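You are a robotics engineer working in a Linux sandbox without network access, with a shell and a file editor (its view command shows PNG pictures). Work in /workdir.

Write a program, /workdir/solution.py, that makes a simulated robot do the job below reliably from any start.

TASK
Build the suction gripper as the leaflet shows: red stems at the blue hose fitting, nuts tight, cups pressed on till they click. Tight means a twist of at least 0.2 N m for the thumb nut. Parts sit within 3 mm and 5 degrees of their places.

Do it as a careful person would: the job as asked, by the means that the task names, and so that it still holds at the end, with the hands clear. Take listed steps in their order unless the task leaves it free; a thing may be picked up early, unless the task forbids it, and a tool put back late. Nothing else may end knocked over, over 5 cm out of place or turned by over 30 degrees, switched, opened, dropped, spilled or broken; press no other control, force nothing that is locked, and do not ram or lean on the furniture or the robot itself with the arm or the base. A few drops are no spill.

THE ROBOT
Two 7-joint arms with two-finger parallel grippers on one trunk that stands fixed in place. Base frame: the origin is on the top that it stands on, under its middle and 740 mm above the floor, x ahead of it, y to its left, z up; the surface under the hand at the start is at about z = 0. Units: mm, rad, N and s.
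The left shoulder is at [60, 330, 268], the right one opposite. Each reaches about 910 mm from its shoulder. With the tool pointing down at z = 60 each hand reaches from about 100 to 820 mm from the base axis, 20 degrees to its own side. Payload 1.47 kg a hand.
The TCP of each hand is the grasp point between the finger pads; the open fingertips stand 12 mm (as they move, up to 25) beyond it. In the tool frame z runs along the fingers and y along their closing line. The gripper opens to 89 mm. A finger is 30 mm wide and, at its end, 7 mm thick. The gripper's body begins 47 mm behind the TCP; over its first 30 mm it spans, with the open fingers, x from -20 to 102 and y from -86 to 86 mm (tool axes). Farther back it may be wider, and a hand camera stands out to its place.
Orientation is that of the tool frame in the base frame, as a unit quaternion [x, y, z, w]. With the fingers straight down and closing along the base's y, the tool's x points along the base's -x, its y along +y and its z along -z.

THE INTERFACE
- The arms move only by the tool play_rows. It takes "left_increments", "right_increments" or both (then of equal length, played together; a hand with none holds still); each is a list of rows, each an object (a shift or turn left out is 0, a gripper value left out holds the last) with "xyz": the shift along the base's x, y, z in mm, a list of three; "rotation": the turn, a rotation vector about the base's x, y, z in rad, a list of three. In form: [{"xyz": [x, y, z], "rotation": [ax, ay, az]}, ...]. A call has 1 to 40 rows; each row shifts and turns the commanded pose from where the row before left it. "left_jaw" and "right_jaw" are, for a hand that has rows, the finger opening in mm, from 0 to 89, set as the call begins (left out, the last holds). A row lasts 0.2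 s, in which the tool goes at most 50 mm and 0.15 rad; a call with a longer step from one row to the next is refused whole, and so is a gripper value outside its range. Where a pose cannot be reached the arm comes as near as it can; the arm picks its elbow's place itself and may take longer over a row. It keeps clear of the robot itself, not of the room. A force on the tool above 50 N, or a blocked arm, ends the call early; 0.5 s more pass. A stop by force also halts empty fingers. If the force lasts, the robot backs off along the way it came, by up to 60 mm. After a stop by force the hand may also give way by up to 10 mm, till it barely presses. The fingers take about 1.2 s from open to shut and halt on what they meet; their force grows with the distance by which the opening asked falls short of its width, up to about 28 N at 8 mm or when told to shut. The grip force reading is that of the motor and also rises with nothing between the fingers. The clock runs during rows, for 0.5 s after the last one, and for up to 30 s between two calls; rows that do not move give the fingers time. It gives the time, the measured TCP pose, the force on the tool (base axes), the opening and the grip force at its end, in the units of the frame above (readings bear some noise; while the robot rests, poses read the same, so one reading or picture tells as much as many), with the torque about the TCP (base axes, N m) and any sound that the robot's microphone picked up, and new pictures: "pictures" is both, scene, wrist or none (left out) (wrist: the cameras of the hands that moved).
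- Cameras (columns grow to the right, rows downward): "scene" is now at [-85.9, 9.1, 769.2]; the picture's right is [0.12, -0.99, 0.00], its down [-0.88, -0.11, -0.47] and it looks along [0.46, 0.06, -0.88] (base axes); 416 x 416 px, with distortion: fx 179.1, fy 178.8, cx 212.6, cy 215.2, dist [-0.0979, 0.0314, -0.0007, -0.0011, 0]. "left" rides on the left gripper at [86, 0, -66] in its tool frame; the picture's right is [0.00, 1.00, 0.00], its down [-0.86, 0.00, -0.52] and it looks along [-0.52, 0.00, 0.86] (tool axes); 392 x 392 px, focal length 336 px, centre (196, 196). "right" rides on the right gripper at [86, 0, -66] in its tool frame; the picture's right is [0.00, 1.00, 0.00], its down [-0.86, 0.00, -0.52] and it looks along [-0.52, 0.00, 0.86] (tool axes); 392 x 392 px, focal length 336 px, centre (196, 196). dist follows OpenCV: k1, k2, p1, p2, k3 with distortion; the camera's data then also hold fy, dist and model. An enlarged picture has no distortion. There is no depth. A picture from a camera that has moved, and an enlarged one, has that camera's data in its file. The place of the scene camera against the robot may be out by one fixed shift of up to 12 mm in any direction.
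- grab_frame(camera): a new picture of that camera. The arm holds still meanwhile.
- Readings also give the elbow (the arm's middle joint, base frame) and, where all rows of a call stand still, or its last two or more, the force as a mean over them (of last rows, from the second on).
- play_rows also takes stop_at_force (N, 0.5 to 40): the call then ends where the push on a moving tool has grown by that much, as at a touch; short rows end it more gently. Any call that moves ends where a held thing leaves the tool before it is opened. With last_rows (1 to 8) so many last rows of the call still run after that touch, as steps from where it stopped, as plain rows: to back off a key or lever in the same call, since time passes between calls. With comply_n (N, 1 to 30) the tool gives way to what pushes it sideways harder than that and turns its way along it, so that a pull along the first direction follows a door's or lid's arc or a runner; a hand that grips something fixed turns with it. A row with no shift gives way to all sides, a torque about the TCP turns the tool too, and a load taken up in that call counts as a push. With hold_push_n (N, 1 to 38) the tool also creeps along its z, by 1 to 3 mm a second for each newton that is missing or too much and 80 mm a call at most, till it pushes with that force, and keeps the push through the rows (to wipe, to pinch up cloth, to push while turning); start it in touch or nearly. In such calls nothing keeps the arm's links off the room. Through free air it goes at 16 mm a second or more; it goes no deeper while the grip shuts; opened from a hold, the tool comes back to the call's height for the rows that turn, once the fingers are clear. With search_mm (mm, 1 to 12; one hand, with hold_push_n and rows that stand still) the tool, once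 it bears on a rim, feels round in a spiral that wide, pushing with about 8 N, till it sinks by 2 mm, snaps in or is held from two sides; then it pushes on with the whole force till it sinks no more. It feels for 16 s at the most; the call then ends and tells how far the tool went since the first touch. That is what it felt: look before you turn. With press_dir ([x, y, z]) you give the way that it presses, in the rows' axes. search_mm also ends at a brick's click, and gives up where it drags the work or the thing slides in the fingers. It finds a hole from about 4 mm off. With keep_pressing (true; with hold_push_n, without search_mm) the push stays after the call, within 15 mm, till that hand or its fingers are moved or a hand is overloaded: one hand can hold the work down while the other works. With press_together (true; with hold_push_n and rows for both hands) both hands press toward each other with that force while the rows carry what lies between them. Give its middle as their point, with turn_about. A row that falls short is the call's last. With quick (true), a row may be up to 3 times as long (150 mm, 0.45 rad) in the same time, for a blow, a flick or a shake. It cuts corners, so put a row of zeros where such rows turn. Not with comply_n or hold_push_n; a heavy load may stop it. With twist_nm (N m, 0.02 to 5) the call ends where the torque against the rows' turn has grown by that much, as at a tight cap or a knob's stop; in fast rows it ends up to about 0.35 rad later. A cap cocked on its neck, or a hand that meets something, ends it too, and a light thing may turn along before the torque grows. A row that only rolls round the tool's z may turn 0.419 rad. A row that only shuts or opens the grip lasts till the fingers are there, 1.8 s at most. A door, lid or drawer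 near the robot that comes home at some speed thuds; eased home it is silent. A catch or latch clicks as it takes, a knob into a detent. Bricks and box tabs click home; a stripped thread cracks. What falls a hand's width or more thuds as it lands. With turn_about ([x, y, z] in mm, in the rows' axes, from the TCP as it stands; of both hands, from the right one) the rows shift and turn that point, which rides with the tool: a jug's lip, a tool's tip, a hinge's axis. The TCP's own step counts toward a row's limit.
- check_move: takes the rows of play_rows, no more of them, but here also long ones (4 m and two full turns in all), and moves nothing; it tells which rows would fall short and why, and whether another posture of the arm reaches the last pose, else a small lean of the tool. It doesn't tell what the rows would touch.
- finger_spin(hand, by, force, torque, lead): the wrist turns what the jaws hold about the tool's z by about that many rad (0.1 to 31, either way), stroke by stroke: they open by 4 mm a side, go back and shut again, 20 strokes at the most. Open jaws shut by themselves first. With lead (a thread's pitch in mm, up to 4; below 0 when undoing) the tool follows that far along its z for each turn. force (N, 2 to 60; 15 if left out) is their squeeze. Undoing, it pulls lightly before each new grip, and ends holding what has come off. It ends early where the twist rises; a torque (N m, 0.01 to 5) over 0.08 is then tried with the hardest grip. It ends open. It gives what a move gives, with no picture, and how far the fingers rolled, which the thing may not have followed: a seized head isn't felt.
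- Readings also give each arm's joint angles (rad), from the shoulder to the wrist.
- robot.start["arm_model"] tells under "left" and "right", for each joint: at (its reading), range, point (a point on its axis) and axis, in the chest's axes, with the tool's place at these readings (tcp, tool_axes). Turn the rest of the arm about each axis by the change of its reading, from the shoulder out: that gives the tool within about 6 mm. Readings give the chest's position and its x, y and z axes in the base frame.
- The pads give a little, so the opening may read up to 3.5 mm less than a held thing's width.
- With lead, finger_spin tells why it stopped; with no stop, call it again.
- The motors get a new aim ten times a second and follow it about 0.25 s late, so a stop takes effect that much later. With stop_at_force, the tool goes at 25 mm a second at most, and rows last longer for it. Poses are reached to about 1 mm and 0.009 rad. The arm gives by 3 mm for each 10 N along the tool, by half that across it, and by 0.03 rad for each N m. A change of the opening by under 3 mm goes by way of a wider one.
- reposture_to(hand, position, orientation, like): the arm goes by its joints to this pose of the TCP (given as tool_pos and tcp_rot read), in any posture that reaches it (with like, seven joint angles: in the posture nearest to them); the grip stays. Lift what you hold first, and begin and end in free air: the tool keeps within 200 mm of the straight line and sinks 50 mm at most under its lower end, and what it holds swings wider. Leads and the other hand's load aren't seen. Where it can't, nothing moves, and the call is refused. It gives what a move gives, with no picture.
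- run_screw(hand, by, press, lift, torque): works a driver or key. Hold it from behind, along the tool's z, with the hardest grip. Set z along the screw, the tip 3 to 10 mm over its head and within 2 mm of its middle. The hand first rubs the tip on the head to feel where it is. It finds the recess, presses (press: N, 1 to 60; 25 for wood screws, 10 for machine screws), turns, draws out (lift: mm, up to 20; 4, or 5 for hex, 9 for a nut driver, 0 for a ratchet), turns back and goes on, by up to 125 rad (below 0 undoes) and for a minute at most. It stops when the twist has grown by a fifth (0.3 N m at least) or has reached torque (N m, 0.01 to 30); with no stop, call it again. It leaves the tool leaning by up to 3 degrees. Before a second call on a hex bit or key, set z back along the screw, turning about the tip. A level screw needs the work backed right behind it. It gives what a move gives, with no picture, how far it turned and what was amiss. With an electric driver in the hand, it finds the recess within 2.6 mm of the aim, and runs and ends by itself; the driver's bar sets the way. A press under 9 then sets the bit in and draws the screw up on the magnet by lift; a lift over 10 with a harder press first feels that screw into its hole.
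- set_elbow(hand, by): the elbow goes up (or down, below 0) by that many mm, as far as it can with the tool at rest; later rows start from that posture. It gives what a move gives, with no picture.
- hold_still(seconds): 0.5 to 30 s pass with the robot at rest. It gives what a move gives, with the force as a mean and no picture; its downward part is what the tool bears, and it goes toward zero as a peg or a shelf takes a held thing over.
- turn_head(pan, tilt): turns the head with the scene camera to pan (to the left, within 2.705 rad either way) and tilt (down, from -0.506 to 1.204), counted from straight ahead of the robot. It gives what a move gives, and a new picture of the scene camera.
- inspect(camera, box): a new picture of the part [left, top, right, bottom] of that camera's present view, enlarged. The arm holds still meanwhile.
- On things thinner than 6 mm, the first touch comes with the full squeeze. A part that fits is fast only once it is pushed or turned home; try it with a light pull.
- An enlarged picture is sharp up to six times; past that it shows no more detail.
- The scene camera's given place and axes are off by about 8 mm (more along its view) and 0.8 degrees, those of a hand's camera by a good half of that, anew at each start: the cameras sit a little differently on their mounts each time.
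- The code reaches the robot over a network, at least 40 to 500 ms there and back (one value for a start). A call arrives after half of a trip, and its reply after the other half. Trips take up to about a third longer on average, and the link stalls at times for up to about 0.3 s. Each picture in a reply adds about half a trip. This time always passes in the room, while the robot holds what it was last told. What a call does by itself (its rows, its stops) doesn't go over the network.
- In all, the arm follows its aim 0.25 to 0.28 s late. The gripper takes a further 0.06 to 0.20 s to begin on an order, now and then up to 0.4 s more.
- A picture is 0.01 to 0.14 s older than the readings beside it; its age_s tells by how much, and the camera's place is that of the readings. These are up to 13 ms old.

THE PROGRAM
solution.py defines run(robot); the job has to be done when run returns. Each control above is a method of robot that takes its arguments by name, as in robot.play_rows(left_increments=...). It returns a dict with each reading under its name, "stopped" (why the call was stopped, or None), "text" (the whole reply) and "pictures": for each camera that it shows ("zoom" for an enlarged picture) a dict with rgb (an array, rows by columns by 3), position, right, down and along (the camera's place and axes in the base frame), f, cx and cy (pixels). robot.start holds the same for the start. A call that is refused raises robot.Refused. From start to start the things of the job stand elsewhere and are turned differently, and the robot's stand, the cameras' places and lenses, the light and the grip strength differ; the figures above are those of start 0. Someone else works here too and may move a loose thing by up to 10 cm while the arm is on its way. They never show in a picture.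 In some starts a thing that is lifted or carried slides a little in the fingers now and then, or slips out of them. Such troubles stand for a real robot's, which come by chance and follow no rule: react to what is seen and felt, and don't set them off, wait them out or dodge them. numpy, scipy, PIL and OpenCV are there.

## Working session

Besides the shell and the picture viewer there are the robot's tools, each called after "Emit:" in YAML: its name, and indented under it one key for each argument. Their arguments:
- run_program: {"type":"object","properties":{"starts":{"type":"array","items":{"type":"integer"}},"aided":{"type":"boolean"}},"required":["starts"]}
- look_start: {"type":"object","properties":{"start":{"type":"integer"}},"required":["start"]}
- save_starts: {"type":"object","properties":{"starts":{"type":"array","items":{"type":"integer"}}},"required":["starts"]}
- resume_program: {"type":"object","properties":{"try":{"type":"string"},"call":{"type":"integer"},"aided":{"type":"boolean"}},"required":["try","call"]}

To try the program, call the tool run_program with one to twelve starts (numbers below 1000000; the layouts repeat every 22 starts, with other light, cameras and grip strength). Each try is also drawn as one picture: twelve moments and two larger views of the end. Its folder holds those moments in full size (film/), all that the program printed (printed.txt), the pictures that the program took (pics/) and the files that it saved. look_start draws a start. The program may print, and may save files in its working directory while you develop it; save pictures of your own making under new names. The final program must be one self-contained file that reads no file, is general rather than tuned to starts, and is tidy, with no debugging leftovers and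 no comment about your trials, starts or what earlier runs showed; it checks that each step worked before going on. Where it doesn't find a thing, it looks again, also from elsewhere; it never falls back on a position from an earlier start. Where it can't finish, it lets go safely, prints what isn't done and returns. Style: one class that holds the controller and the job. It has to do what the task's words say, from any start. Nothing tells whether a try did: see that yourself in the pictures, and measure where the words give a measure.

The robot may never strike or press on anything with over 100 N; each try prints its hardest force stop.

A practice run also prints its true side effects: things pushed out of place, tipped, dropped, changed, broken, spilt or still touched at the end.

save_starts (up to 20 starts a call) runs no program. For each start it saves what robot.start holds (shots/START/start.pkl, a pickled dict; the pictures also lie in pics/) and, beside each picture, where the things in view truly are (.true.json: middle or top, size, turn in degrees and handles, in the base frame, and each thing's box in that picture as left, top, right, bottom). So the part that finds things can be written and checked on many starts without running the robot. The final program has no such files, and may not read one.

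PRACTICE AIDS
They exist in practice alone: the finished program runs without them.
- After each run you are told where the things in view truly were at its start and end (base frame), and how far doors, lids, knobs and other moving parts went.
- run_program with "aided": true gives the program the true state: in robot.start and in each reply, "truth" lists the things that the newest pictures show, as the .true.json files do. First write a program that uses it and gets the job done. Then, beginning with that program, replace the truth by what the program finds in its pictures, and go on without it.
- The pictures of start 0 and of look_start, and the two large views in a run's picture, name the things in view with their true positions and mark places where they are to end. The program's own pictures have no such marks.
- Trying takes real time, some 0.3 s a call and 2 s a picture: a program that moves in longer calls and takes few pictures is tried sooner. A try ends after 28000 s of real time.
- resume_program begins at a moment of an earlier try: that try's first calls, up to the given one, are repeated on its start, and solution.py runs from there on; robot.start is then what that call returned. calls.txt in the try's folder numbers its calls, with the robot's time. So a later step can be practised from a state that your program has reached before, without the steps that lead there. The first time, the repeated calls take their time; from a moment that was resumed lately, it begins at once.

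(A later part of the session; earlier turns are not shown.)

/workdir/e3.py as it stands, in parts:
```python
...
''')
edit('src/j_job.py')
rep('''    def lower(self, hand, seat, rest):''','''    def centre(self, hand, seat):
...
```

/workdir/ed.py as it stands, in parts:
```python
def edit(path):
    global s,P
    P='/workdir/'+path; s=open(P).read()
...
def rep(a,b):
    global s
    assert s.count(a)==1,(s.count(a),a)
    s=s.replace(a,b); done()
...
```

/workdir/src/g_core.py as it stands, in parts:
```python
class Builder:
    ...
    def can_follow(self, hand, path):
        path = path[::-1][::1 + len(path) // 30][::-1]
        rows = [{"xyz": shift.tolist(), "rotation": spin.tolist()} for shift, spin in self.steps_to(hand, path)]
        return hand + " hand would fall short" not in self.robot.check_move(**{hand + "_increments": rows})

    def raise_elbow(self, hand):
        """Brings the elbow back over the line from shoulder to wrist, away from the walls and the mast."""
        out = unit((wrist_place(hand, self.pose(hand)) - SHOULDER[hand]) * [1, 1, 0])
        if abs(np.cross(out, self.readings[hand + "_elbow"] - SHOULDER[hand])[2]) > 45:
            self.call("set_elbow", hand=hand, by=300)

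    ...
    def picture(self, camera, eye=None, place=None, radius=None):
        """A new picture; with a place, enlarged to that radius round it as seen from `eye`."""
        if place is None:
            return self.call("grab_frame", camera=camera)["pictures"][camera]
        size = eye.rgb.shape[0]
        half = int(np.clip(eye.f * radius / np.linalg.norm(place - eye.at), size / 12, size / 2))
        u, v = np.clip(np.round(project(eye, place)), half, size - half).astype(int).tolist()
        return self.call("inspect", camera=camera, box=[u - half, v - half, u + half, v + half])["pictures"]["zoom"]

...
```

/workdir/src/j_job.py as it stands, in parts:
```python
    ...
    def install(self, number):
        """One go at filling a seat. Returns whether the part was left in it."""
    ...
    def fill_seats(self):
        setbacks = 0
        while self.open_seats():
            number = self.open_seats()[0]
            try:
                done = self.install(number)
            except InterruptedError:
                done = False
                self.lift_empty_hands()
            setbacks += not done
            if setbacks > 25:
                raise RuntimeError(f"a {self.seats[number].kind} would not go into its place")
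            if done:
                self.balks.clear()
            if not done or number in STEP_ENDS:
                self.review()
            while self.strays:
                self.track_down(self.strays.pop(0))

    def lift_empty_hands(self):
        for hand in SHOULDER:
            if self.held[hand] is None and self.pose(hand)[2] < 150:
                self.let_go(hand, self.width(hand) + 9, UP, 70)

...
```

```bash
cd /workdir && python - <<'E'
exec(open('ed.py').read())
edit('src/j_job.py')
rep('''            try:
                done = self.install(number)
            except InterruptedError:
                done = False
                self.lift_empty_hands()
            setbacks += not done
            if setbacks > 25:
                raise RuntimeError(f"a {self.seats[number].kind} would not go into its place")
            if done:
                self.balks.clear()
''','''            try:
                done, trouble = self.install(number), f"a {self.seats[number].kind} did not go into its place"
            except InterruptedError as slip:
                done, trouble = False, slip
                self.lift_empty_hands()
            setbacks += not done
            if setbacks > 25:
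                raise RuntimeError(trouble)
            if done:
                self.balks.clear()
            else:
                print(f"Trying again: {trouble}.")
''')
E
python build.py src/z_run.py && tail -75 solution.py && cp solution.py final_v1.py && md5sum solution.py
```

```text
2016 lines
        del self.fitted[number]
        self.strays.append(seat)
        return False

    def review(self):
        """Confirms all the fitted parts that are not yet covered."""
        middle = np.r_[self.manifold[:2], PLATE_Z + 20]
        numbers = [number for number, seat in self.fitted.items() if seat.cover not in self.fitted]
        first = self.nearest_hand(middle)
        hand = next((hand for hand in (first, OTHER[first]) if numbers and self.go_and_look(hand, middle, 270)), first)
        for number in numbers:
            self.confirm(hand, number)

    # ------------------------------------------------------------------------ the job
    def build(self):
        self.find_bench()
        for hand in sorted(SHOULDER, key=lambda hand: np.linalg.norm(self.pose(hand)[:2] - self.manifold[:2])):
            self.calibrate(hand)
        self.survey()
        self.seats = seats_on(self.manifold)
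        self.fill_seats()

    def open_seats(self):
        return [number for number in range(len(self.seats)) if number not in self.fitted]

    def fill_seats(self):
        setbacks = 0
        while self.open_seats():
            number = self.open_seats()[0]
            try:
                done, trouble = self.install(number), f"a {self.seats[number].kind} did not go into its place"
            except InterruptedError as slip:
                done, trouble = False, slip
                self.lift_empty_hands()
            setbacks += not done
            if setbacks > 25:
                raise RuntimeError(trouble)
            if done:
                self.balks.clear()
            else:
                print(f"Trying again: {trouble}.")
            if not done or number in STEP_ENDS:
                self.review()
            while self.strays:
                self.track_down(self.strays.pop(0))

    def lift_empty_hands(self):
        for hand in SHOULDER:
            if self.held[hand] is None and self.pose(hand)[2] < 150:
                self.let_go(hand, self.width(hand) + 9, UP, 70)

    def withdraw(self):
        """Sets down what is still held, and takes both hands clear of the work."""
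        for hand in SHOULDER:
            if self.held[hand] is not None:
                with suppress(InterruptedError):
                    self.set_down(hand)
        self.lift_empty_hands()
        if self.fixed is not None:
            self.stand_clear()

    def run(self):
        for step in (self.build, self.withdraw):
            try:
                step()
            except Exception as trouble:
                print(f"Stopped: {trouble}.")
        missing = [self.seats[number].kind for number in self.open_seats()] if self.seats else ["all parts"]
        print("Not fitted: " + ", ".join(missing) + "." if missing else "All parts of the suction gripper are fitted.")
        if self.slack_nuts:
            print(f"Not shown to be tight: {self.slack_nuts} of the nuts.")


def run(robot):
    Builder(robot).run()
dbd9e9e54e1e5492616d5e3b34eb74f0  solution.py
```

Emit:
run_program:
  starts: [20,21,103,211,347,487,555,711,889,1024,2026,3110]

```text
start 20: the program ran to its end; ended at 1566 s after 962 calls; force stops 0; side effects: none; picture: runs/033_start20/film.png
truly, at the start (base frame, mm): dust filter middle [414.0, -12.0, 9.0], turned 99.0 degrees; long stem middle [429.0, -374.0, 34.0], turned -118.0 degrees; long stem middle [390.0, -199.0, 34.0], turned -109.0 degrees; dust filter middle [499.0, 67.0, 9.0], turned 12.0 degrees; short stem middle [382.0, -319.0, 25.0], turned 151.0 degrees; short stem middle [331.0, -493.0, 25.0], turned -149.0 degrees; clamp bar middle [418.0, 194.0, 5.0], turned -86.0 degrees; clamp bar middle [135.0, -122.0, 5.0], turned 114.0 degrees; thumb nut middle [233.0, -249.0, 9.0], turned 52.0 degrees; suction cup middle [353.0, 283.0, 13.0], turned -64.0 degrees; thumb nut middle [260.0, -313.0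, 9.0], turned 167.0 degrees; suction cup middle [427.0, 211.0, 23.0], turned 28.0 degrees; thumb nut middle [182.0, -385.0, 9.0], turned 162.0 degrees; suction cup middle [347.0, 100.0, 23.0], turned -62.0 degrees; thumb nut middle [365.0, -400.0, 9.0], turned -55.0 degrees; suction cup middle [451.0, 49.0, 13.0], turned -56.0 degrees
truly, at the end (base frame, mm): long stem middle [272.0, -74.0, 82.0], turned -79.0 degrees; short stem middle [272.0, -147.0, 73.0], turned -164.0 degrees; clamp bar middle [332.0, -111.0, 67.0], turned -90.0 degrees; clamp bar middle [271.0, -110.0, 67.0], turned 90.0 degrees; thumb nut middle [332.0, -204.0, 81.0], turned 6.0 degrees; suction cup middle [272.0, -74.0, 119.0], turned -125.0 degrees; thumb nut middle [272.0, -16.0, 81.0], turned -177.0 degrees; suction cup middle [272.0, -147.0, 101.0], turned -28.0 degrees; thumb nut middle [272.0, -204.0, 81.0], turned 7.0 degrees; suction cup middle [332.0, -75.0, 119.0], turned -92.0 degrees; thumb nut middle [332.0, -16.0, 81.0], turned -130.0 degrees; suction cup middle [332.0, -147.0, 101.0], turned -85.0 degrees; parts board middle [295.0, 158.0, 9.0], turned -97.0 degrees; steel parts dish middle [637.0, 340.0, 21.0], turned -90.0 degrees; leaflet middle [589.0, -213.0, 133.0], turned -86.0 degrees
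All parts of the suction gripper are fitted.

start 21: the program ran to its end; ended at 539 s after 355 calls; force stops 0; side effects: none; picture: runs/033_start21/film.png
truly, at the start (base frame, mm): long stem middle [274.0, -214.0, 34.0], turned 86.0 degrees; long stem middle [167.0, -64.0, 34.0], turned 16.0 degrees; short stem middle [391.0, -41.0, 25.0], turned -41.0 degrees; short stem middle [248.0, -152.0, 25.0], turned -158.0 degrees; clamp bar middle [402.0, 376.0, 5.0], turned -90.0 degrees; clamp bar middle [411.0, -238.0, 5.0], turned 88.0 degrees; thumb nut middle [336.0, -61.0, 9.0], turned -137.0 degrees; suction cup middle [382.0, 490.0, 14.0], turned -169.0 degrees; thumb nut middle [298.0, -133.0, 9.0], turned -166.0 degrees; suction cup middle [464.0, 385.0, 13.0], turned 36.0 degrees; thumb nut middle [144.0, -143.0, 9.0], turned 102.0 degrees; suction cup middle [260.0, 255.0, 23.0], turned -87.0 degrees; thumb nut middle [150.0, -216.0, 9.0], turned 8.0 degrees; suction cup middle [449.0, 246.0, 13.0], turned 102.0 degrees; leaflet middle [612.0, 102.0, 133.0], turned -86.0 degrees; parts board middle [229.0, 281.0, 9.0], turned -87.0 degrees
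truly, at the end (base frame, mm): dust filter middle [272.0, 126.0, 50.0], turned -88.0 degrees; long stem middle [274.0, -214.0, 34.0], turned 86.0 degrees; dust filter middle [381.0, 365.0, 6.0], turned -18.0 degrees; long stem middle [167.0, -64.0, 34.0], turned 16.0 degrees; dust filter middle [332.0, 126.0, 50.0], turned -141.0 degrees; short stem middle [391.0, -41.0, 25.0], turned -41.0 degrees; dust filter middle [272.0, 54.0, 50.0], turned 82.0 degrees; short stem middle [248.0, -152.0, 25.0], turned -158.0 degrees; clamp bar middle [402.0, 376.0, 5.0], turned -89.0 degrees; clamp bar middle [411.0, -238.0, 5.0], turned 88.0 degrees; thumb nut middle [336.0, -61.0, 9.0], turned -137.0 degrees; suction cup middle [382.0, 490.0, 14.0], turned -169.0 degrees; thumb nut middle [298.0, -133.0, 9.0], turned -166.0 degrees; suction cup middle [464.0, 385.0, 13.0], turned 36.0 degrees; thumb nut middle [144.0, -143.0, 9.0], turned 102.0 degrees; suction cup middle [260.0, 255.0, 23.0], turned -87.0 degrees
Trying again: a filter slipped out.
Stopped: no filter could be picked up.
Not fitted: filter, red stem, red stem, grey stem, grey stem, bar, bar, nut, nut, nut, nut, cup, cup, cup, cup.

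start 103: the program ran to its end; ended at 1869 s after 1035 calls; force stops 0; side effects: none; picture: runs/033_start103/film.png
truly, at the start (base frame, mm): long stem middle [364.0, -77.0, 34.0], turned -105.0 degrees; dust filter middle [430.0, 338.0, 9.0], turned -35.0 degrees; long stem middle [444.0, 93.0, 34.0], turned -95.0 degrees; dust filter middle [494.0, 490.0, 9.0], turned 155.0 degrees; short stem middle [254.0, -81.0, 25.0], turned 34.0 degrees; dust filter middle [403.0, 442.0, 9.0], turned 67.0 degrees; short stem middle [333.0, -148.0, 25.0], turned 156.0 degrees; clamp bar middle [338.0, 491.0, 5.0], turned -88.0 degrees; clamp bar middle [428.0, -93.0, 5.0], turned -97.0 degrees; thumb nut middle [304.0, 65.0, 9.0], turned 178.0 degrees; thumb nut middle [109.0, -103.0, 9.0], turned -113.0 degrees; thumb nut middle [181.0, -175.0, 9.0], turned -64.0 degrees; suction cup middle [343.0, 400.0, 23.0], turned -31.0 degrees; leaflet middle [607.0, 139.0, 133.0], turned -90.0 degrees; torch middle [667.0, -250.0, 22.0], turned -104.0 degrees
truly, at the end (base frame, mm): long stem middle [332.0, 226.0, 82.0], turned -77.0 degrees; long stem middle [272.0, 226.0, 82.0], turned -81.0 degrees; short stem middle [272.0, 155.0, 73.0], turned 50.0 degrees; short stem middle [331.0, 153.0, 73.0], turned -174.0 degrees; clamp bar middle [331.0, 190.0, 67.0], turned -90.0 degrees; clamp bar middle [273.0, 191.0, 67.0], turned 90.0 degrees; thumb nut middle [332.0, 96.0, 81.0], turned 67.0 degrees; suction cup middle [331.0, 153.0, 101.0], turned 102.0 degrees; thumb nut middle [272.0, 284.0, 81.0], turned 16.0 degrees; suction cup middle [332.0, 226.0, 119.0], turned -41.0 degrees; thumb nut middle [332.0, 284.0, 81.0], turned -5.0 degrees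; suction cup middle [272.0, 155.0, 101.0], turned -123.0 degrees; thumb nut middle [272.0, 96.0, 81.0], turned 179.0 degrees; suction cup middle [272.0, 226.0, 119.0], turned -72.0 degrees; parts board middle [189.0, 518.0, 9.0], turned -113.0 degrees; parts bin middle [612.0, -600.0, 63.0], turned -90.0 degrees
All parts of the suction gripper are fitted.

start 211: the program ran to its end; ended at 1445 s after 996 calls; force stops 0; side effects: none; picture: runs/033_start211/film.png
truly, at the start (base frame, mm): long stem middle [426.0, -220.0, 34.0], turned 26.0 degrees; long stem middle [327.0, -177.0, 34.0], turned -120.0 degrees; short stem middle [349.0, -279.0, 25.0], turned -124.0 degrees; short stem middle [397.0, -395.0, 25.0], turned 24.0 degrees; clamp bar middle [493.0, 398.0, 5.0], turned 87.0 degrees; clamp bar middle [428.0, -50.0, 5.0], turned -92.0 degrees; thumb nut middle [219.0, -257.0, 9.0], turned 29.0 degrees; suction cup middle [315.0, 433.0, 13.0], turned -147.0 degrees; thumb nut middle [347.0, -331.0, 9.0], turned 151.0 degrees; suction cup middle [289.0, 278.0, 23.0], turned -1.0 degrees; thumb nut middle [154.0, -242.0, 9.0], turned -15.0 degrees; suction cup middle [417.0, 248.0, 13.0], turned -55.0 degrees; thumb nut middle [193.0, -321.0, 9.0], turned -115.0 degrees; suction cup middle [388.0, 180.0, 13.0], turned -25.0 degrees; leaflet middle [597.0, -106.0, 133.0], turned -88.0 degrees; parts board middle [278.0, 232.0, 9.0], turned -96.0 degrees
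truly, at the end (base frame, mm): long stem middle [272.0, 26.0, 82.0], turned -91.0 degrees; clamp bar middle [332.0, -10.0, 67.0], turned 90.0 degrees; clamp bar middle [272.0, -11.0, 67.0], turned -90.0 degrees; thumb nut middle [332.0, -104.0, 81.0], turned -29.0 degrees; suction cup middle [272.0, 26.0, 119.0], turned 108.0 degrees; thumb nut middle [332.0, 84.0, 81.0], turned 93.0 degrees; suction cup middle [332.0, 25.0, 119.0], turned -16.0 degrees; thumb nut middle [272.0, 84.0, 81.0], turned -97.0 degrees; suction cup middle [272.0, -46.0, 101.0], turned -144.0 degrees; thumb nut middle [272.0, -104.0, 81.0], turned -114.0 degrees; suction cup middle [331.0, -46.0, 101.0], turned -56.0 degrees; parts board middle [278.0, 232.0, 9.0], turned -96.0 degrees; leaflet middle [597.0, -106.0, 133.0], turned -88.0 degrees; steel parts dish middle [637.0, 440.0, 21.0], turned -90.0 degrees; torch middle [667.0, -450.0, 22.0], turned -104.0 degrees
All parts of the suction gripper are fitted.

start 347: the program ran to its end; ended at 1782 s after 1105 calls; force stops 0; side effects: none; picture: runs/033_start347/film.png
truly, at the start (base frame, mm): dust filter middle [351.0, -63.0, 9.0], turned 94.0 degrees; long stem middle [348.0, -448.0, 34.0], turned 106.0 degrees; long stem middle [307.0, -241.0, 34.0], turned -5.0 degrees; short stem middle [363.0, -390.0, 25.0], turned 85.0 degrees; short stem middle [251.0, -509.0, 25.0], turned 144.0 degrees; clamp bar middle [386.0, 315.0, 5.0], turned 69.0 degrees; clamp bar middle [412.0, -241.0, 5.0], turned 85.0 degrees; thumb nut middle [257.0, -269.0, 9.0], turned 95.0 degrees; suction cup middle [269.0, 362.0, 13.0], turned -86.0 degrees; thumb nut middle [222.0, -337.0, 9.0], turned 169.0 degrees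; suction cup middle [330.0, 296.0, 13.0], turned -10.0 degrees; thumb nut middle [189.0, -399.0, 9.0], turned 4.0 degrees; suction cup middle [330.0, 162.0, 16.0], turned 77.0 degrees; thumb nut middle [267.0, -432.0, 9.0], turned -17.0 degrees; suction cup middle [371.0, 113.0, 13.0], turned 44.0 degrees; leaflet middle [562.0, -82.0, 133.0], turned -92.0 degrees
truly, at the end (base frame, mm): long stem middle [283.0, -24.0, 82.0], turned -179.0 degrees; long stem middle [222.0, -24.0, 82.0], turned -4.0 degrees; short stem middle [222.0, -95.0, 73.0], turned 145.0 degrees; short stem middle [282.0, -96.0, 73.0], turned -127.0 degrees; clamp bar middle [283.0, -60.0, 67.0], turned -90.0 degrees; clamp bar middle [222.0, -60.0, 67.0], turned -90.0 degrees; thumb nut middle [222.0, 34.0, 81.0], turned 51.0 degrees; suction cup middle [283.0, -24.0, 119.0], turned -146.0 degrees; thumb nut middle [222.0, -154.0, 81.0], turned 109.0 degrees; suction cup middle [222.0, -95.0, 101.0], turned -40.0 degrees; thumb nut middle [282.0, 34.0, 81.0], turned 80.0 degrees; suction cup middle [222.0, -24.0, 119.0], turned -64.0 degrees; thumb nut middle [282.0, -154.0, 81.0], turned -79.0 degrees; suction cup middle [282.0, -96.0, 101.0], turned 13.0 degrees; parts board middle [250.0, 211.0, 9.0], turned -89.0 degrees; steel parts dish middle [587.0, 390.0, 21.0], turned -90.0 degrees
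Trying again: a bar slipped out.
All parts of the suction gripper are fitted.

start 487: the program ran to its end; ended at 2450 s after 1288 calls; force stops 0; side effects: none; picture: runs/033_start487/film.png
truly, at the start (base frame, mm): dust filter middle [313.0, 339.0, 9.0], turned -128.0 degrees; long stem middle [95.0, -31.0, 34.0], turned -34.0 degrees; dust filter middle [705.0, 305.0, 9.0], turned 88.0 degrees; long stem middle [195.0, 18.0, 34.0], turned 33.0 degrees; dust filter middle [381.0, 454.0, 9.0], turned 126.0 degrees; short stem middle [141.0, -163.0, 25.0], turned -66.0 degrees; dust filter middle [391.0, 214.0, 9.0], turned 0.0 degrees; short stem middle [113.0, -119.0, 25.0], turned 0.0 degrees; clamp bar middle [488.0, 163.0, 5.0], turned -149.0 degrees; clamp bar middle [191.0, -216.0, 5.0], turned 29.0 degrees; thumb nut middle [168.0, 62.0, 9.0], turned -81.0 degrees; suction cup middle [559.0, 433.0, 13.0], turned -172.0 degrees; thumb nut middle [89.0, 184.0, 9.0], turned -173.0 degrees; suction cup middle [527.0, 191.0, 23.0], turned 174.0 degrees; thumb nut middle [159.0, -34.0, 9.0], turned 113.0 degrees; suction cup middle [513.0, 309.0, 23.0], turned 76.0 degrees
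truly, at the end (base frame, mm): long stem middle [325.0, 137.0, 82.0], turned 11.0 degrees; long stem middle [282.0, 179.0, 82.0], turned 33.0 degrees; short stem middle [273.0, 86.0, 73.0], turned -51.0 degrees; short stem middle [230.0, 129.0, 73.0], turned 30.0 degrees; clamp bar middle [299.0, 112.0, 67.0], turned -135.0 degrees; clamp bar middle [256.0, 154.0, 67.0], turned 45.0 degrees; thumb nut middle [190.0, 88.0, 81.0], turned -26.0 degrees; suction cup middle [282.0, 179.0, 119.0], turned 129.0 degrees; thumb nut middle [365.0, 178.0, 81.0], turned 94.0 degrees; suction cup middle [273.0, 86.0, 101.0], turned 174.0 degrees; thumb nut middle [322.0, 221.0, 81.0], turned 48.0 degrees; suction cup middle [325.0, 137.0, 119.0], turned 46.0 degrees; thumb nut middle [232.0, 45.0, 81.0], turned 78.0 degrees; suction cup middle [230.0, 129.0, 101.0], turned -77.0 degrees; leaflet middle [542.0, -30.0, 133.0], turned -142.0 degrees; parts board middle [472.0, 341.0, 9.0], turned -135.0 degrees
All parts of the suction gripper are fitted.

start 555: the program ran to its end; ended at 1984 s after 1065 calls; force stops 0; side effects: none; picture: runs/033_start555/film.png
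truly, at the start (base frame, mm): dust filter middle [419.0, 359.0, 9.0], turned 12.0 degrees; long stem middle [283.0, -68.0, 34.0], turned -116.0 degrees; long stem middle [172.0, -4.0, 34.0], turned 174.0 degrees; short stem middle [294.0, -146.0, 25.0], turned 148.0 degrees; short stem middle [154.0, -222.0, 25.0], turned 171.0 degrees; clamp bar middle [356.0, 416.0, 5.0], turned -92.0 degrees; clamp bar middle [337.0, -299.0, 5.0], turned 98.0 degrees; thumb nut middle [112.0, 26.0, 9.0], turned 169.0 degrees; thumb nut middle [281.0, 4.0, 9.0], turned 105.0 degrees; suction cup middle [334.0, 473.0, 13.0], turned -114.0 degrees; thumb nut middle [65.0, -137.0, 9.0], turned 111.0 degrees; suction cup middle [407.0, 398.0, 13.0], turned 179.0 degrees; thumb nut middle [197.0, -298.0, 9.0], turned -116.0 degrees; suction cup middle [388.0, 276.0, 13.0], turned -30.0 degrees; leaflet middle [548.0, 103.0, 133.0], turned -88.0 degrees; parts board middle [236.0, 412.0, 9.0], turned -91.0 degrees
truly, at the end (base frame, mm): long stem middle [222.0, 176.0, 82.0], turned -100.0 degrees; long stem middle [282.0, 176.0, 82.0], turned 173.0 degrees; short stem middle [223.0, 103.0, 73.0], turned 178.0 degrees; short stem middle [282.0, 104.0, 73.0], turned 171.0 degrees; clamp bar middle [222.0, 139.0, 67.0], turned -90.0 degrees; clamp bar middle [282.0, 141.0, 67.0], turned -90.0 degrees; thumb nut middle [282.0, 234.0, 81.0], turned -131.0 degrees; suction cup middle [282.0, 176.0, 119.0], turned -73.0 degrees; thumb nut middle [222.0, 234.0, 81.0], turned 133.0 degrees; suction cup middle [222.0, 176.0, 119.0], turned 172.0 degrees; thumb nut middle [222.0, 46.0, 81.0], turned -51.0 degrees; suction cup middle [223.0, 103.0, 101.0], turned 78.0 degrees; thumb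 nut middle [282.0, 46.0, 81.0], turned -85.0 degrees; suction cup middle [282.0, 104.0, 101.0], turned -59.0 degrees; parts board middle [236.0, 412.0, 9.0], turned -91.0 degrees; torch middle [617.0, -300.0, 22.0], turned -104.0 degrees
All parts of the suction gripper are fitted.

start 711: the program ran to its end; ended at 1795 s after 1026 calls; force stops 0; side effects: none; picture: runs/033_start711/film.png
truly, at the start (base frame, mm): long stem middle [244.0, -82.0, 34.0], turned -5.0 degrees; long stem middle [397.0, 17.0, 34.0], turned -172.0 degrees; short stem middle [322.0, -54.0, 25.0], turned -165.0 degrees; dust filter middle [530.0, 401.0, 9.0], turned 97.0 degrees; short stem middle [386.0, -162.0, 25.0], turned 173.0 degrees; clamp bar middle [407.0, 360.0, 5.0], turned -90.0 degrees; clamp bar middle [448.0, 46.0, 5.0], turned -91.0 degrees; thumb nut middle [114.0, 74.0, 9.0], turned -113.0 degrees; suction cup middle [397.0, 506.0, 13.0], turned -176.0 degrees; thumb nut middle [256.0, -135.0, 9.0], turned 147.0 degrees; suction cup middle [406.0, 366.0, 23.0], turned -107.0 degrees; thumb nut middle [179.0, -157.0, 9.0], turned 33.0 degrees; suction cup middle [340.0, 377.0, 23.0], turned 91.0 degrees; thumb nut middle [159.0, -220.0, 9.0], turned -117.0 degrees; suction cup middle [465.0, 294.0, 13.0], turned -124.0 degrees; leaflet middle [619.0, 84.0, 133.0], turned -94.0 degrees
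truly, at the end (base frame, mm): long stem middle [332.0, 126.0, 82.0], turned -6.0 degrees; long stem middle [272.0, 126.0, 82.0], turned -157.0 degrees; short stem middle [273.0, 54.0, 73.0], turned -150.0 degrees; short stem middle [332.0, 54.0, 73.0], turned -158.0 degrees; clamp bar middle [333.0, 90.0, 67.0], turned -90.0 degrees; clamp bar middle [273.0, 90.0, 67.0], turned 90.0 degrees; thumb nut middle [272.0, 184.0, 81.0], turned -98.0 degrees; suction cup middle [332.0, 126.0, 119.0], turned 125.0 degrees; thumb nut middle [332.0, 184.0, 81.0], turned 172.0 degrees; suction cup middle [272.0, 126.0, 119.0], turned -108.0 degrees; thumb nut middle [272.0, -4.0, 81.0], turned -51.0 degrees; suction cup middle [273.0, 54.0, 101.0], turned 1.0 degrees; thumb nut middle [332.0, -4.0, 81.0], turned -142.0 degrees; suction cup middle [332.0, 54.0, 101.0], turned -169.0 degrees; parts board middle [297.0, 416.0, 9.0], turned -94.0 degrees; torch middle [667.0, -350.0, 22.0], turned -104.0 degrees
All parts of the suction gripper are fitted.

start 889: the program ran to its end; ended at 2446 s after 1143 calls; force stops 0; side effects: none; picture: runs/033_start889/film.png
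truly, at the start (base frame, mm): dust filter middle [404.0, -172.0, 9.0], turned -82.0 degrees; short stem middle [342.0, -464.0, 25.0], turned 115.0 degrees; dust filter middle [482.0, 159.0, 9.0], turned 125.0 degrees; short stem middle [412.0, -565.0, 25.0], turned -144.0 degrees; clamp bar middle [351.0, 68.0, 5.0], turned -63.0 degrees; clamp bar middle [415.0, -312.0, 5.0], turned 88.0 degrees; suction cup middle [161.0, 114.0, 23.0], turned 160.0 degrees; thumb nut middle [359.0, -391.0, 9.0], turned 101.0 degrees; suction cup middle [295.0, 50.0, 13.0], turned 142.0 degrees; thumb nut middle [261.0, -549.0, 9.0], turned 138.0 degrees; suction cup middle [376.0, 75.0, 14.0], turned 98.0 degrees; thumb nut middle [323.0, -587.0, 9.0], turned 172.0 degrees; suction cup middle [455.0, -57.0, 13.0], turned 63.0 degrees; parts board middle [186.0, 15.0, 9.0], turned -75.0 degrees; leaflet middle [578.0, -328.0, 133.0], turned -84.0 degrees
truly, at the end (base frame, mm): long stem middle [332.0, -175.0, 82.0], turned 20.0 degrees; long stem middle [272.0, -174.0, 82.0], turned -44.0 degrees; clamp bar middle [332.0, -210.0, 67.0], turned -90.0 degrees; clamp bar middle [273.0, -210.0, 67.0], turned 90.0 degrees; thumb nut middle [332.0, -304.0, 81.0], turned 13.0 degrees; suction cup middle [332.0, -175.0, 119.0], turned 126.0 degrees; thumb nut middle [272.0, -116.0, 81.0], turned 150.0 degrees; suction cup middle [295.0, 50.0, 13.0], turned 142.0 degrees; thumb nut middle [332.0, -116.0, 81.0], turned 154.0 degrees; suction cup middle [272.0, -246.0, 101.0], turned 73.0 degrees; thumb nut middle [272.0, -304.0, 81.0], turned 97.0 degrees; suction cup middle [333.0, -246.0, 101.0], turned 49.0 degrees; parts board middle [186.0, 15.0, 9.0], turned -75.0 degrees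; steel parts dish middle [637.0, 240.0, 21.0], turned -90.0 degrees
Trying again: a cup did not go into its place.
Stopped: no cup could be picked up.
Not fitted: cup.

start 1024: the program ran to its end; ended at 1452 s after 954 calls; force stops 0; side effects: none; picture: runs/033_start1024/film.png
truly, at the start (base frame, mm): dust filter middle [306.0, 244.0, 9.0], turned -74.0 degrees; long stem middle [307.0, -230.0, 34.0], turned 106.0 degrees; dust filter middle [538.0, 345.0, 9.0], turned 141.0 degrees; long stem middle [445.0, -5.0, 34.0], turned -167.0 degrees; short stem middle [316.0, -177.0, 25.0], turned -142.0 degrees; dust filter middle [352.0, -59.0, 9.0], turned 69.0 degrees; short stem middle [410.0, -182.0, 25.0], turned -154.0 degrees; clamp bar middle [426.0, 160.0, 5.0], turned 80.0 degrees; clamp bar middle [363.0, -386.0, 5.0], turned 1.0 degrees; thumb nut middle [176.0, 2.0, 9.0], turned -77.0 degrees; suction cup middle [228.0, 522.0, 13.0], turned -104.0 degrees; thumb nut middle [279.0, -82.0, 9.0], turned -71.0 degrees; suction cup middle [378.0, 413.0, 13.0], turned -9.0 degrees; thumb nut middle [187.0, -218.0, 9.0], turned -77.0 degrees; suction cup middle [429.0, 347.0, 13.0], turned -20.0 degrees; thumb nut middle [364.0, -275.0, 9.0], turned 124.0 degrees
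truly, at the end (base frame, mm): long stem middle [332.0, 126.0, 82.0], turned 135.0 degrees; long stem middle [272.0, 126.0, 82.0], turned -137.0 degrees; short stem middle [273.0, 54.0, 73.0], turned -112.0 degrees; short stem middle [333.0, 54.0, 73.0], turned -124.0 degrees; clamp bar middle [272.0, 89.0, 67.0], turned -90.0 degrees; clamp bar middle [332.0, 91.0, 67.0], turned 90.0 degrees; thumb nut middle [272.0, 184.0, 81.0], turned -151.0 degrees; suction cup middle [272.0, 126.0, 119.0], turned 105.0 degrees; thumb nut middle [332.0, 184.0, 81.0], turned -160.0 degrees; suction cup middle [332.0, 126.0, 119.0], turned -53.0 degrees; thumb nut middle [332.0, -4.0, 81.0], turned 164.0 degrees; suction cup middle [273.0, 54.0, 101.0], turned -88.0 degrees; thumb nut middle [272.0, -4.0, 81.0], turned 156.0 degrees; suction cup middle [333.0, 54.0, 101.0], turned -125.0 degrees; parts board middle [228.0, 399.0, 9.0], turned -99.0 degrees; torch middle [667.0, -350.0, 22.0], turned -104.0 degrees
All parts of the suction gripper are fitted.

start 2026: the program ran to its end; ended at 1410 s after 930 calls; force stops 0; side effects: none; picture: runs/033_start2026/film.png
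truly, at the start (base frame, mm): dust filter middle [456.0, 413.0, 9.0], turned 113.0 degrees; long stem middle [449.0, -216.0, 34.0], turned -14.0 degrees; long stem middle [325.0, -87.0, 34.0], turned 121.0 degrees; dust filter middle [464.0, 287.0, 9.0], turned 178.0 degrees; short stem middle [422.0, -128.0, 25.0], turned -99.0 degrees; dust filter middle [414.0, 22.0, 9.0], turned 154.0 degrees; short stem middle [372.0, -330.0, 25.0], turned 40.0 degrees; clamp bar middle [394.0, 288.0, 5.0], turned -99.0 degrees; clamp bar middle [151.0, -166.0, 5.0], turned -72.0 degrees; thumb nut middle [259.0, -54.0, 9.0], turned 53.0 degrees; suction cup middle [314.0, 509.0, 13.0], turned 81.0 degrees; thumb nut middle [263.0, -153.0, 9.0], turned -100.0 degrees; suction cup middle [334.0, 300.0, 23.0], turned 69.0 degrees; thumb nut middle [256.0, -227.0, 9.0], turned -109.0 degrees; suction cup middle [415.0, 272.0, 13.0], turned 24.0 degrees; thumb nut middle [336.0, -207.0, 9.0], turned -82.0 degrees
truly, at the end (base frame, mm): long stem middle [331.0, 126.0, 82.0], turned 32.0 degrees; long stem middle [271.0, 126.0, 82.0], turned 136.0 degrees; short stem middle [273.0, 55.0, 73.0], turned -69.0 degrees; short stem middle [332.0, 54.0, 73.0], turned 101.0 degrees; clamp bar middle [331.0, 89.0, 67.0], turned -90.0 degrees; clamp bar middle [272.0, 91.0, 67.0], turned 90.0 degrees; thumb nut middle [272.0, 184.0, 81.0], turned -175.0 degrees; suction cup middle [271.0, 126.0, 119.0], turned 6.0 degrees; thumb nut middle [332.0, 184.0, 81.0], turned 154.0 degrees; suction cup middle [331.0, 126.0, 119.0], turned 38.0 degrees; thumb nut middle [332.0, -4.0, 81.0], turned 167.0 degrees; suction cup middle [273.0, 55.0, 101.0], turned -22.0 degrees; thumb nut middle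 [272.0, -4.0, 81.0], turned -165.0 degrees; suction cup middle [332.0, 54.0, 101.0], turned 58.0 degrees; parts board middle [283.0, 320.0, 9.0], turned -99.0 degrees; track roller middle [228.0, -825.0, 28.0], turned 0.0 degrees
All parts of the suction gripper are fitted.

start 3110: the program ran to its end; ended at 875 s after 426 calls; force stops 0; side effects: none; picture: runs/033_start3110/film.png
truly, at the start (base frame, mm): long stem middle [331.0, -165.0, 34.0], turned -58.0 degrees; long stem middle [189.0, 28.0, 34.0], turned 34.0 degrees; short stem middle [270.0, -21.0, 25.0], turned 71.0 degrees; short stem middle [356.0, -266.0, 25.0], turned -120.0 degrees; clamp bar middle [413.0, 419.0, 5.0], turned -107.0 degrees; clamp bar middle [383.0, -16.0, 5.0], turned 87.0 degrees; thumb nut middle [177.0, 102.0, 9.0], turned -131.0 degrees; suction cup middle [322.0, 623.0, 13.0], turned 117.0 degrees; thumb nut middle [120.0, -46.0, 9.0], turned -79.0 degrees; suction cup middle [411.0, 493.0, 13.0], turned 177.0 degrees; thumb nut middle [184.0, -139.0, 9.0], turned 33.0 degrees; suction cup middle [441.0, 425.0, 13.0], turned -146.0 degrees; thumb nut middle [330.0, -59.0, 9.0], turned -112.0 degrees; suction cup middle [412.0, 331.0, 13.0], turned 140.0 degrees; parts board middle [292.0, 475.0, 9.0], turned -90.0 degrees; leaflet middle [632.0, 227.0, 133.0], turned -90.0 degrees
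truly, at the end (base frame, mm): long stem middle [331.0, -165.0, 34.0], turned -58.0 degrees; dust filter middle [272.0, 226.0, 50.0], turned 33.0 degrees; long stem middle [189.0, 28.0, 34.0], turned 34.0 degrees; dust filter middle [237.0, 306.0, 9.0], turned 150.0 degrees; short stem middle [270.0, -21.0, 25.0], turned 71.0 degrees; dust filter middle [272.0, 154.0, 50.0], turned -113.0 degrees; short stem middle [356.0, -266.0, 25.0], turned -120.0 degrees; clamp bar middle [413.0, 419.0, 5.0], turned -107.0 degrees; clamp bar middle [383.0, -16.0, 5.0], turned 87.0 degrees; thumb nut middle [177.0, 102.0, 9.0], turned -131.0 degrees; suction cup middle [322.0, 623.0, 13.0], turned 117.0 degrees; thumb nut middle [120.0, -46.0, 9.0], turned -79.0 degrees; suction cup middle [411.0, 493.0, 13.0], turned 177.0 degrees; thumb nut middle [184.0, -139.0, 9.0], turned 33.0 degrees; suction cup middle [441.0, 425.0, 13.0], turned -146.0 degrees; thumb nut middle [330.0, -59.0, 9.0], turned -112.0 degrees
Stopped: no filter could be picked up.
Not fitted: filter, red stem, red stem, grey stem, grey stem, bar, bar, nut, nut, nut, nut, cup, cup, cup, cup.
```

```bash
cd /workdir && ls runs/033_start21 && ls runs/033_start21/pics | tail -8; ls runs/033_start3110/pics | tail -4;  ls runs/033_start889/pics | tail -4; cat pv.py; for s in 21 3110 889; do echo $s; awk '{print $4}' runs/033_start$s/calls.txt | tail -130 | sed 's/play_rows/P/;s/check_move/c/;s/grab_frame/G/;s/inspect/I/;s/set_elbow/e/' | tr -d '\n'; echo; done
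```

```text
calls.txt
film
film.png
pics
printed.txt
solution.py
385_left.json
385_left.png
388_left.json
388_left.png
391_left.json
391_left.png
394_left.json
394_left.png
469_left.json
469_left.png
473_left.json
473_left.png
980_zoom.json
980_zoom.png
993_zoom.json
993_zoom.png
from lib import *
D,V=load(sys.argv[1]); sel=sys.argv[2].split(',')
def ok(v): return any((s.isdigit() and v.n==int(s)) or s==v.why or ('-' in s and int(s.split('-')[0])<=v.n<=int(s.split('-')[1])) for s in sel)
vs=[v for v in V if ok(v)][:16]
cols=int(sys.argv[3]) if len(sys.argv)>3 else 4
grid([label(draw(v,heldof(v)),'%d %s'%(v.n,v.why)) for v in vs],cols=cols,size=int(sys.argv[4]) if len(sys.argv)>4 else 392)
print([(v.n,v.why) for v in vs])
21
IIcPGcPGcPGcPGcPGcPGcPGcPGcPGcPGcPGcPGcPGcPGcPGcPGcPGcPGcPGcPGcPGcPGcPGcPGcPGcPGcPGcPGcPGcPGcPGcPGcPGcPGcPGcPGcPGcPGcPGcPGcPGPPPcP
3110
PPIcPcPGcPGcPGcPGcPGcPGcPGcPGcPGcPGcPGcPGcPGcPGcPGcPGcPGcPGcPGcPGcPGcPGcPGcPGcPGcPGcPGcPGcPGcPGcPGcPGcPGcPGcPGcPGcPGcPGcPGcPGPPPcP
889
PPPPIcPGcPGcPGcPGcPGcPGcPGcPGcPGcPGcPGcPGcPGcPGcPGcPGcPGcPGcPGcPGcPGcPGcPGcPGcPGcPGcPGcPGcPGcPGcPGcPGcPGcPGcPGcPGcPGcPGcPGcPGPPPcP
```

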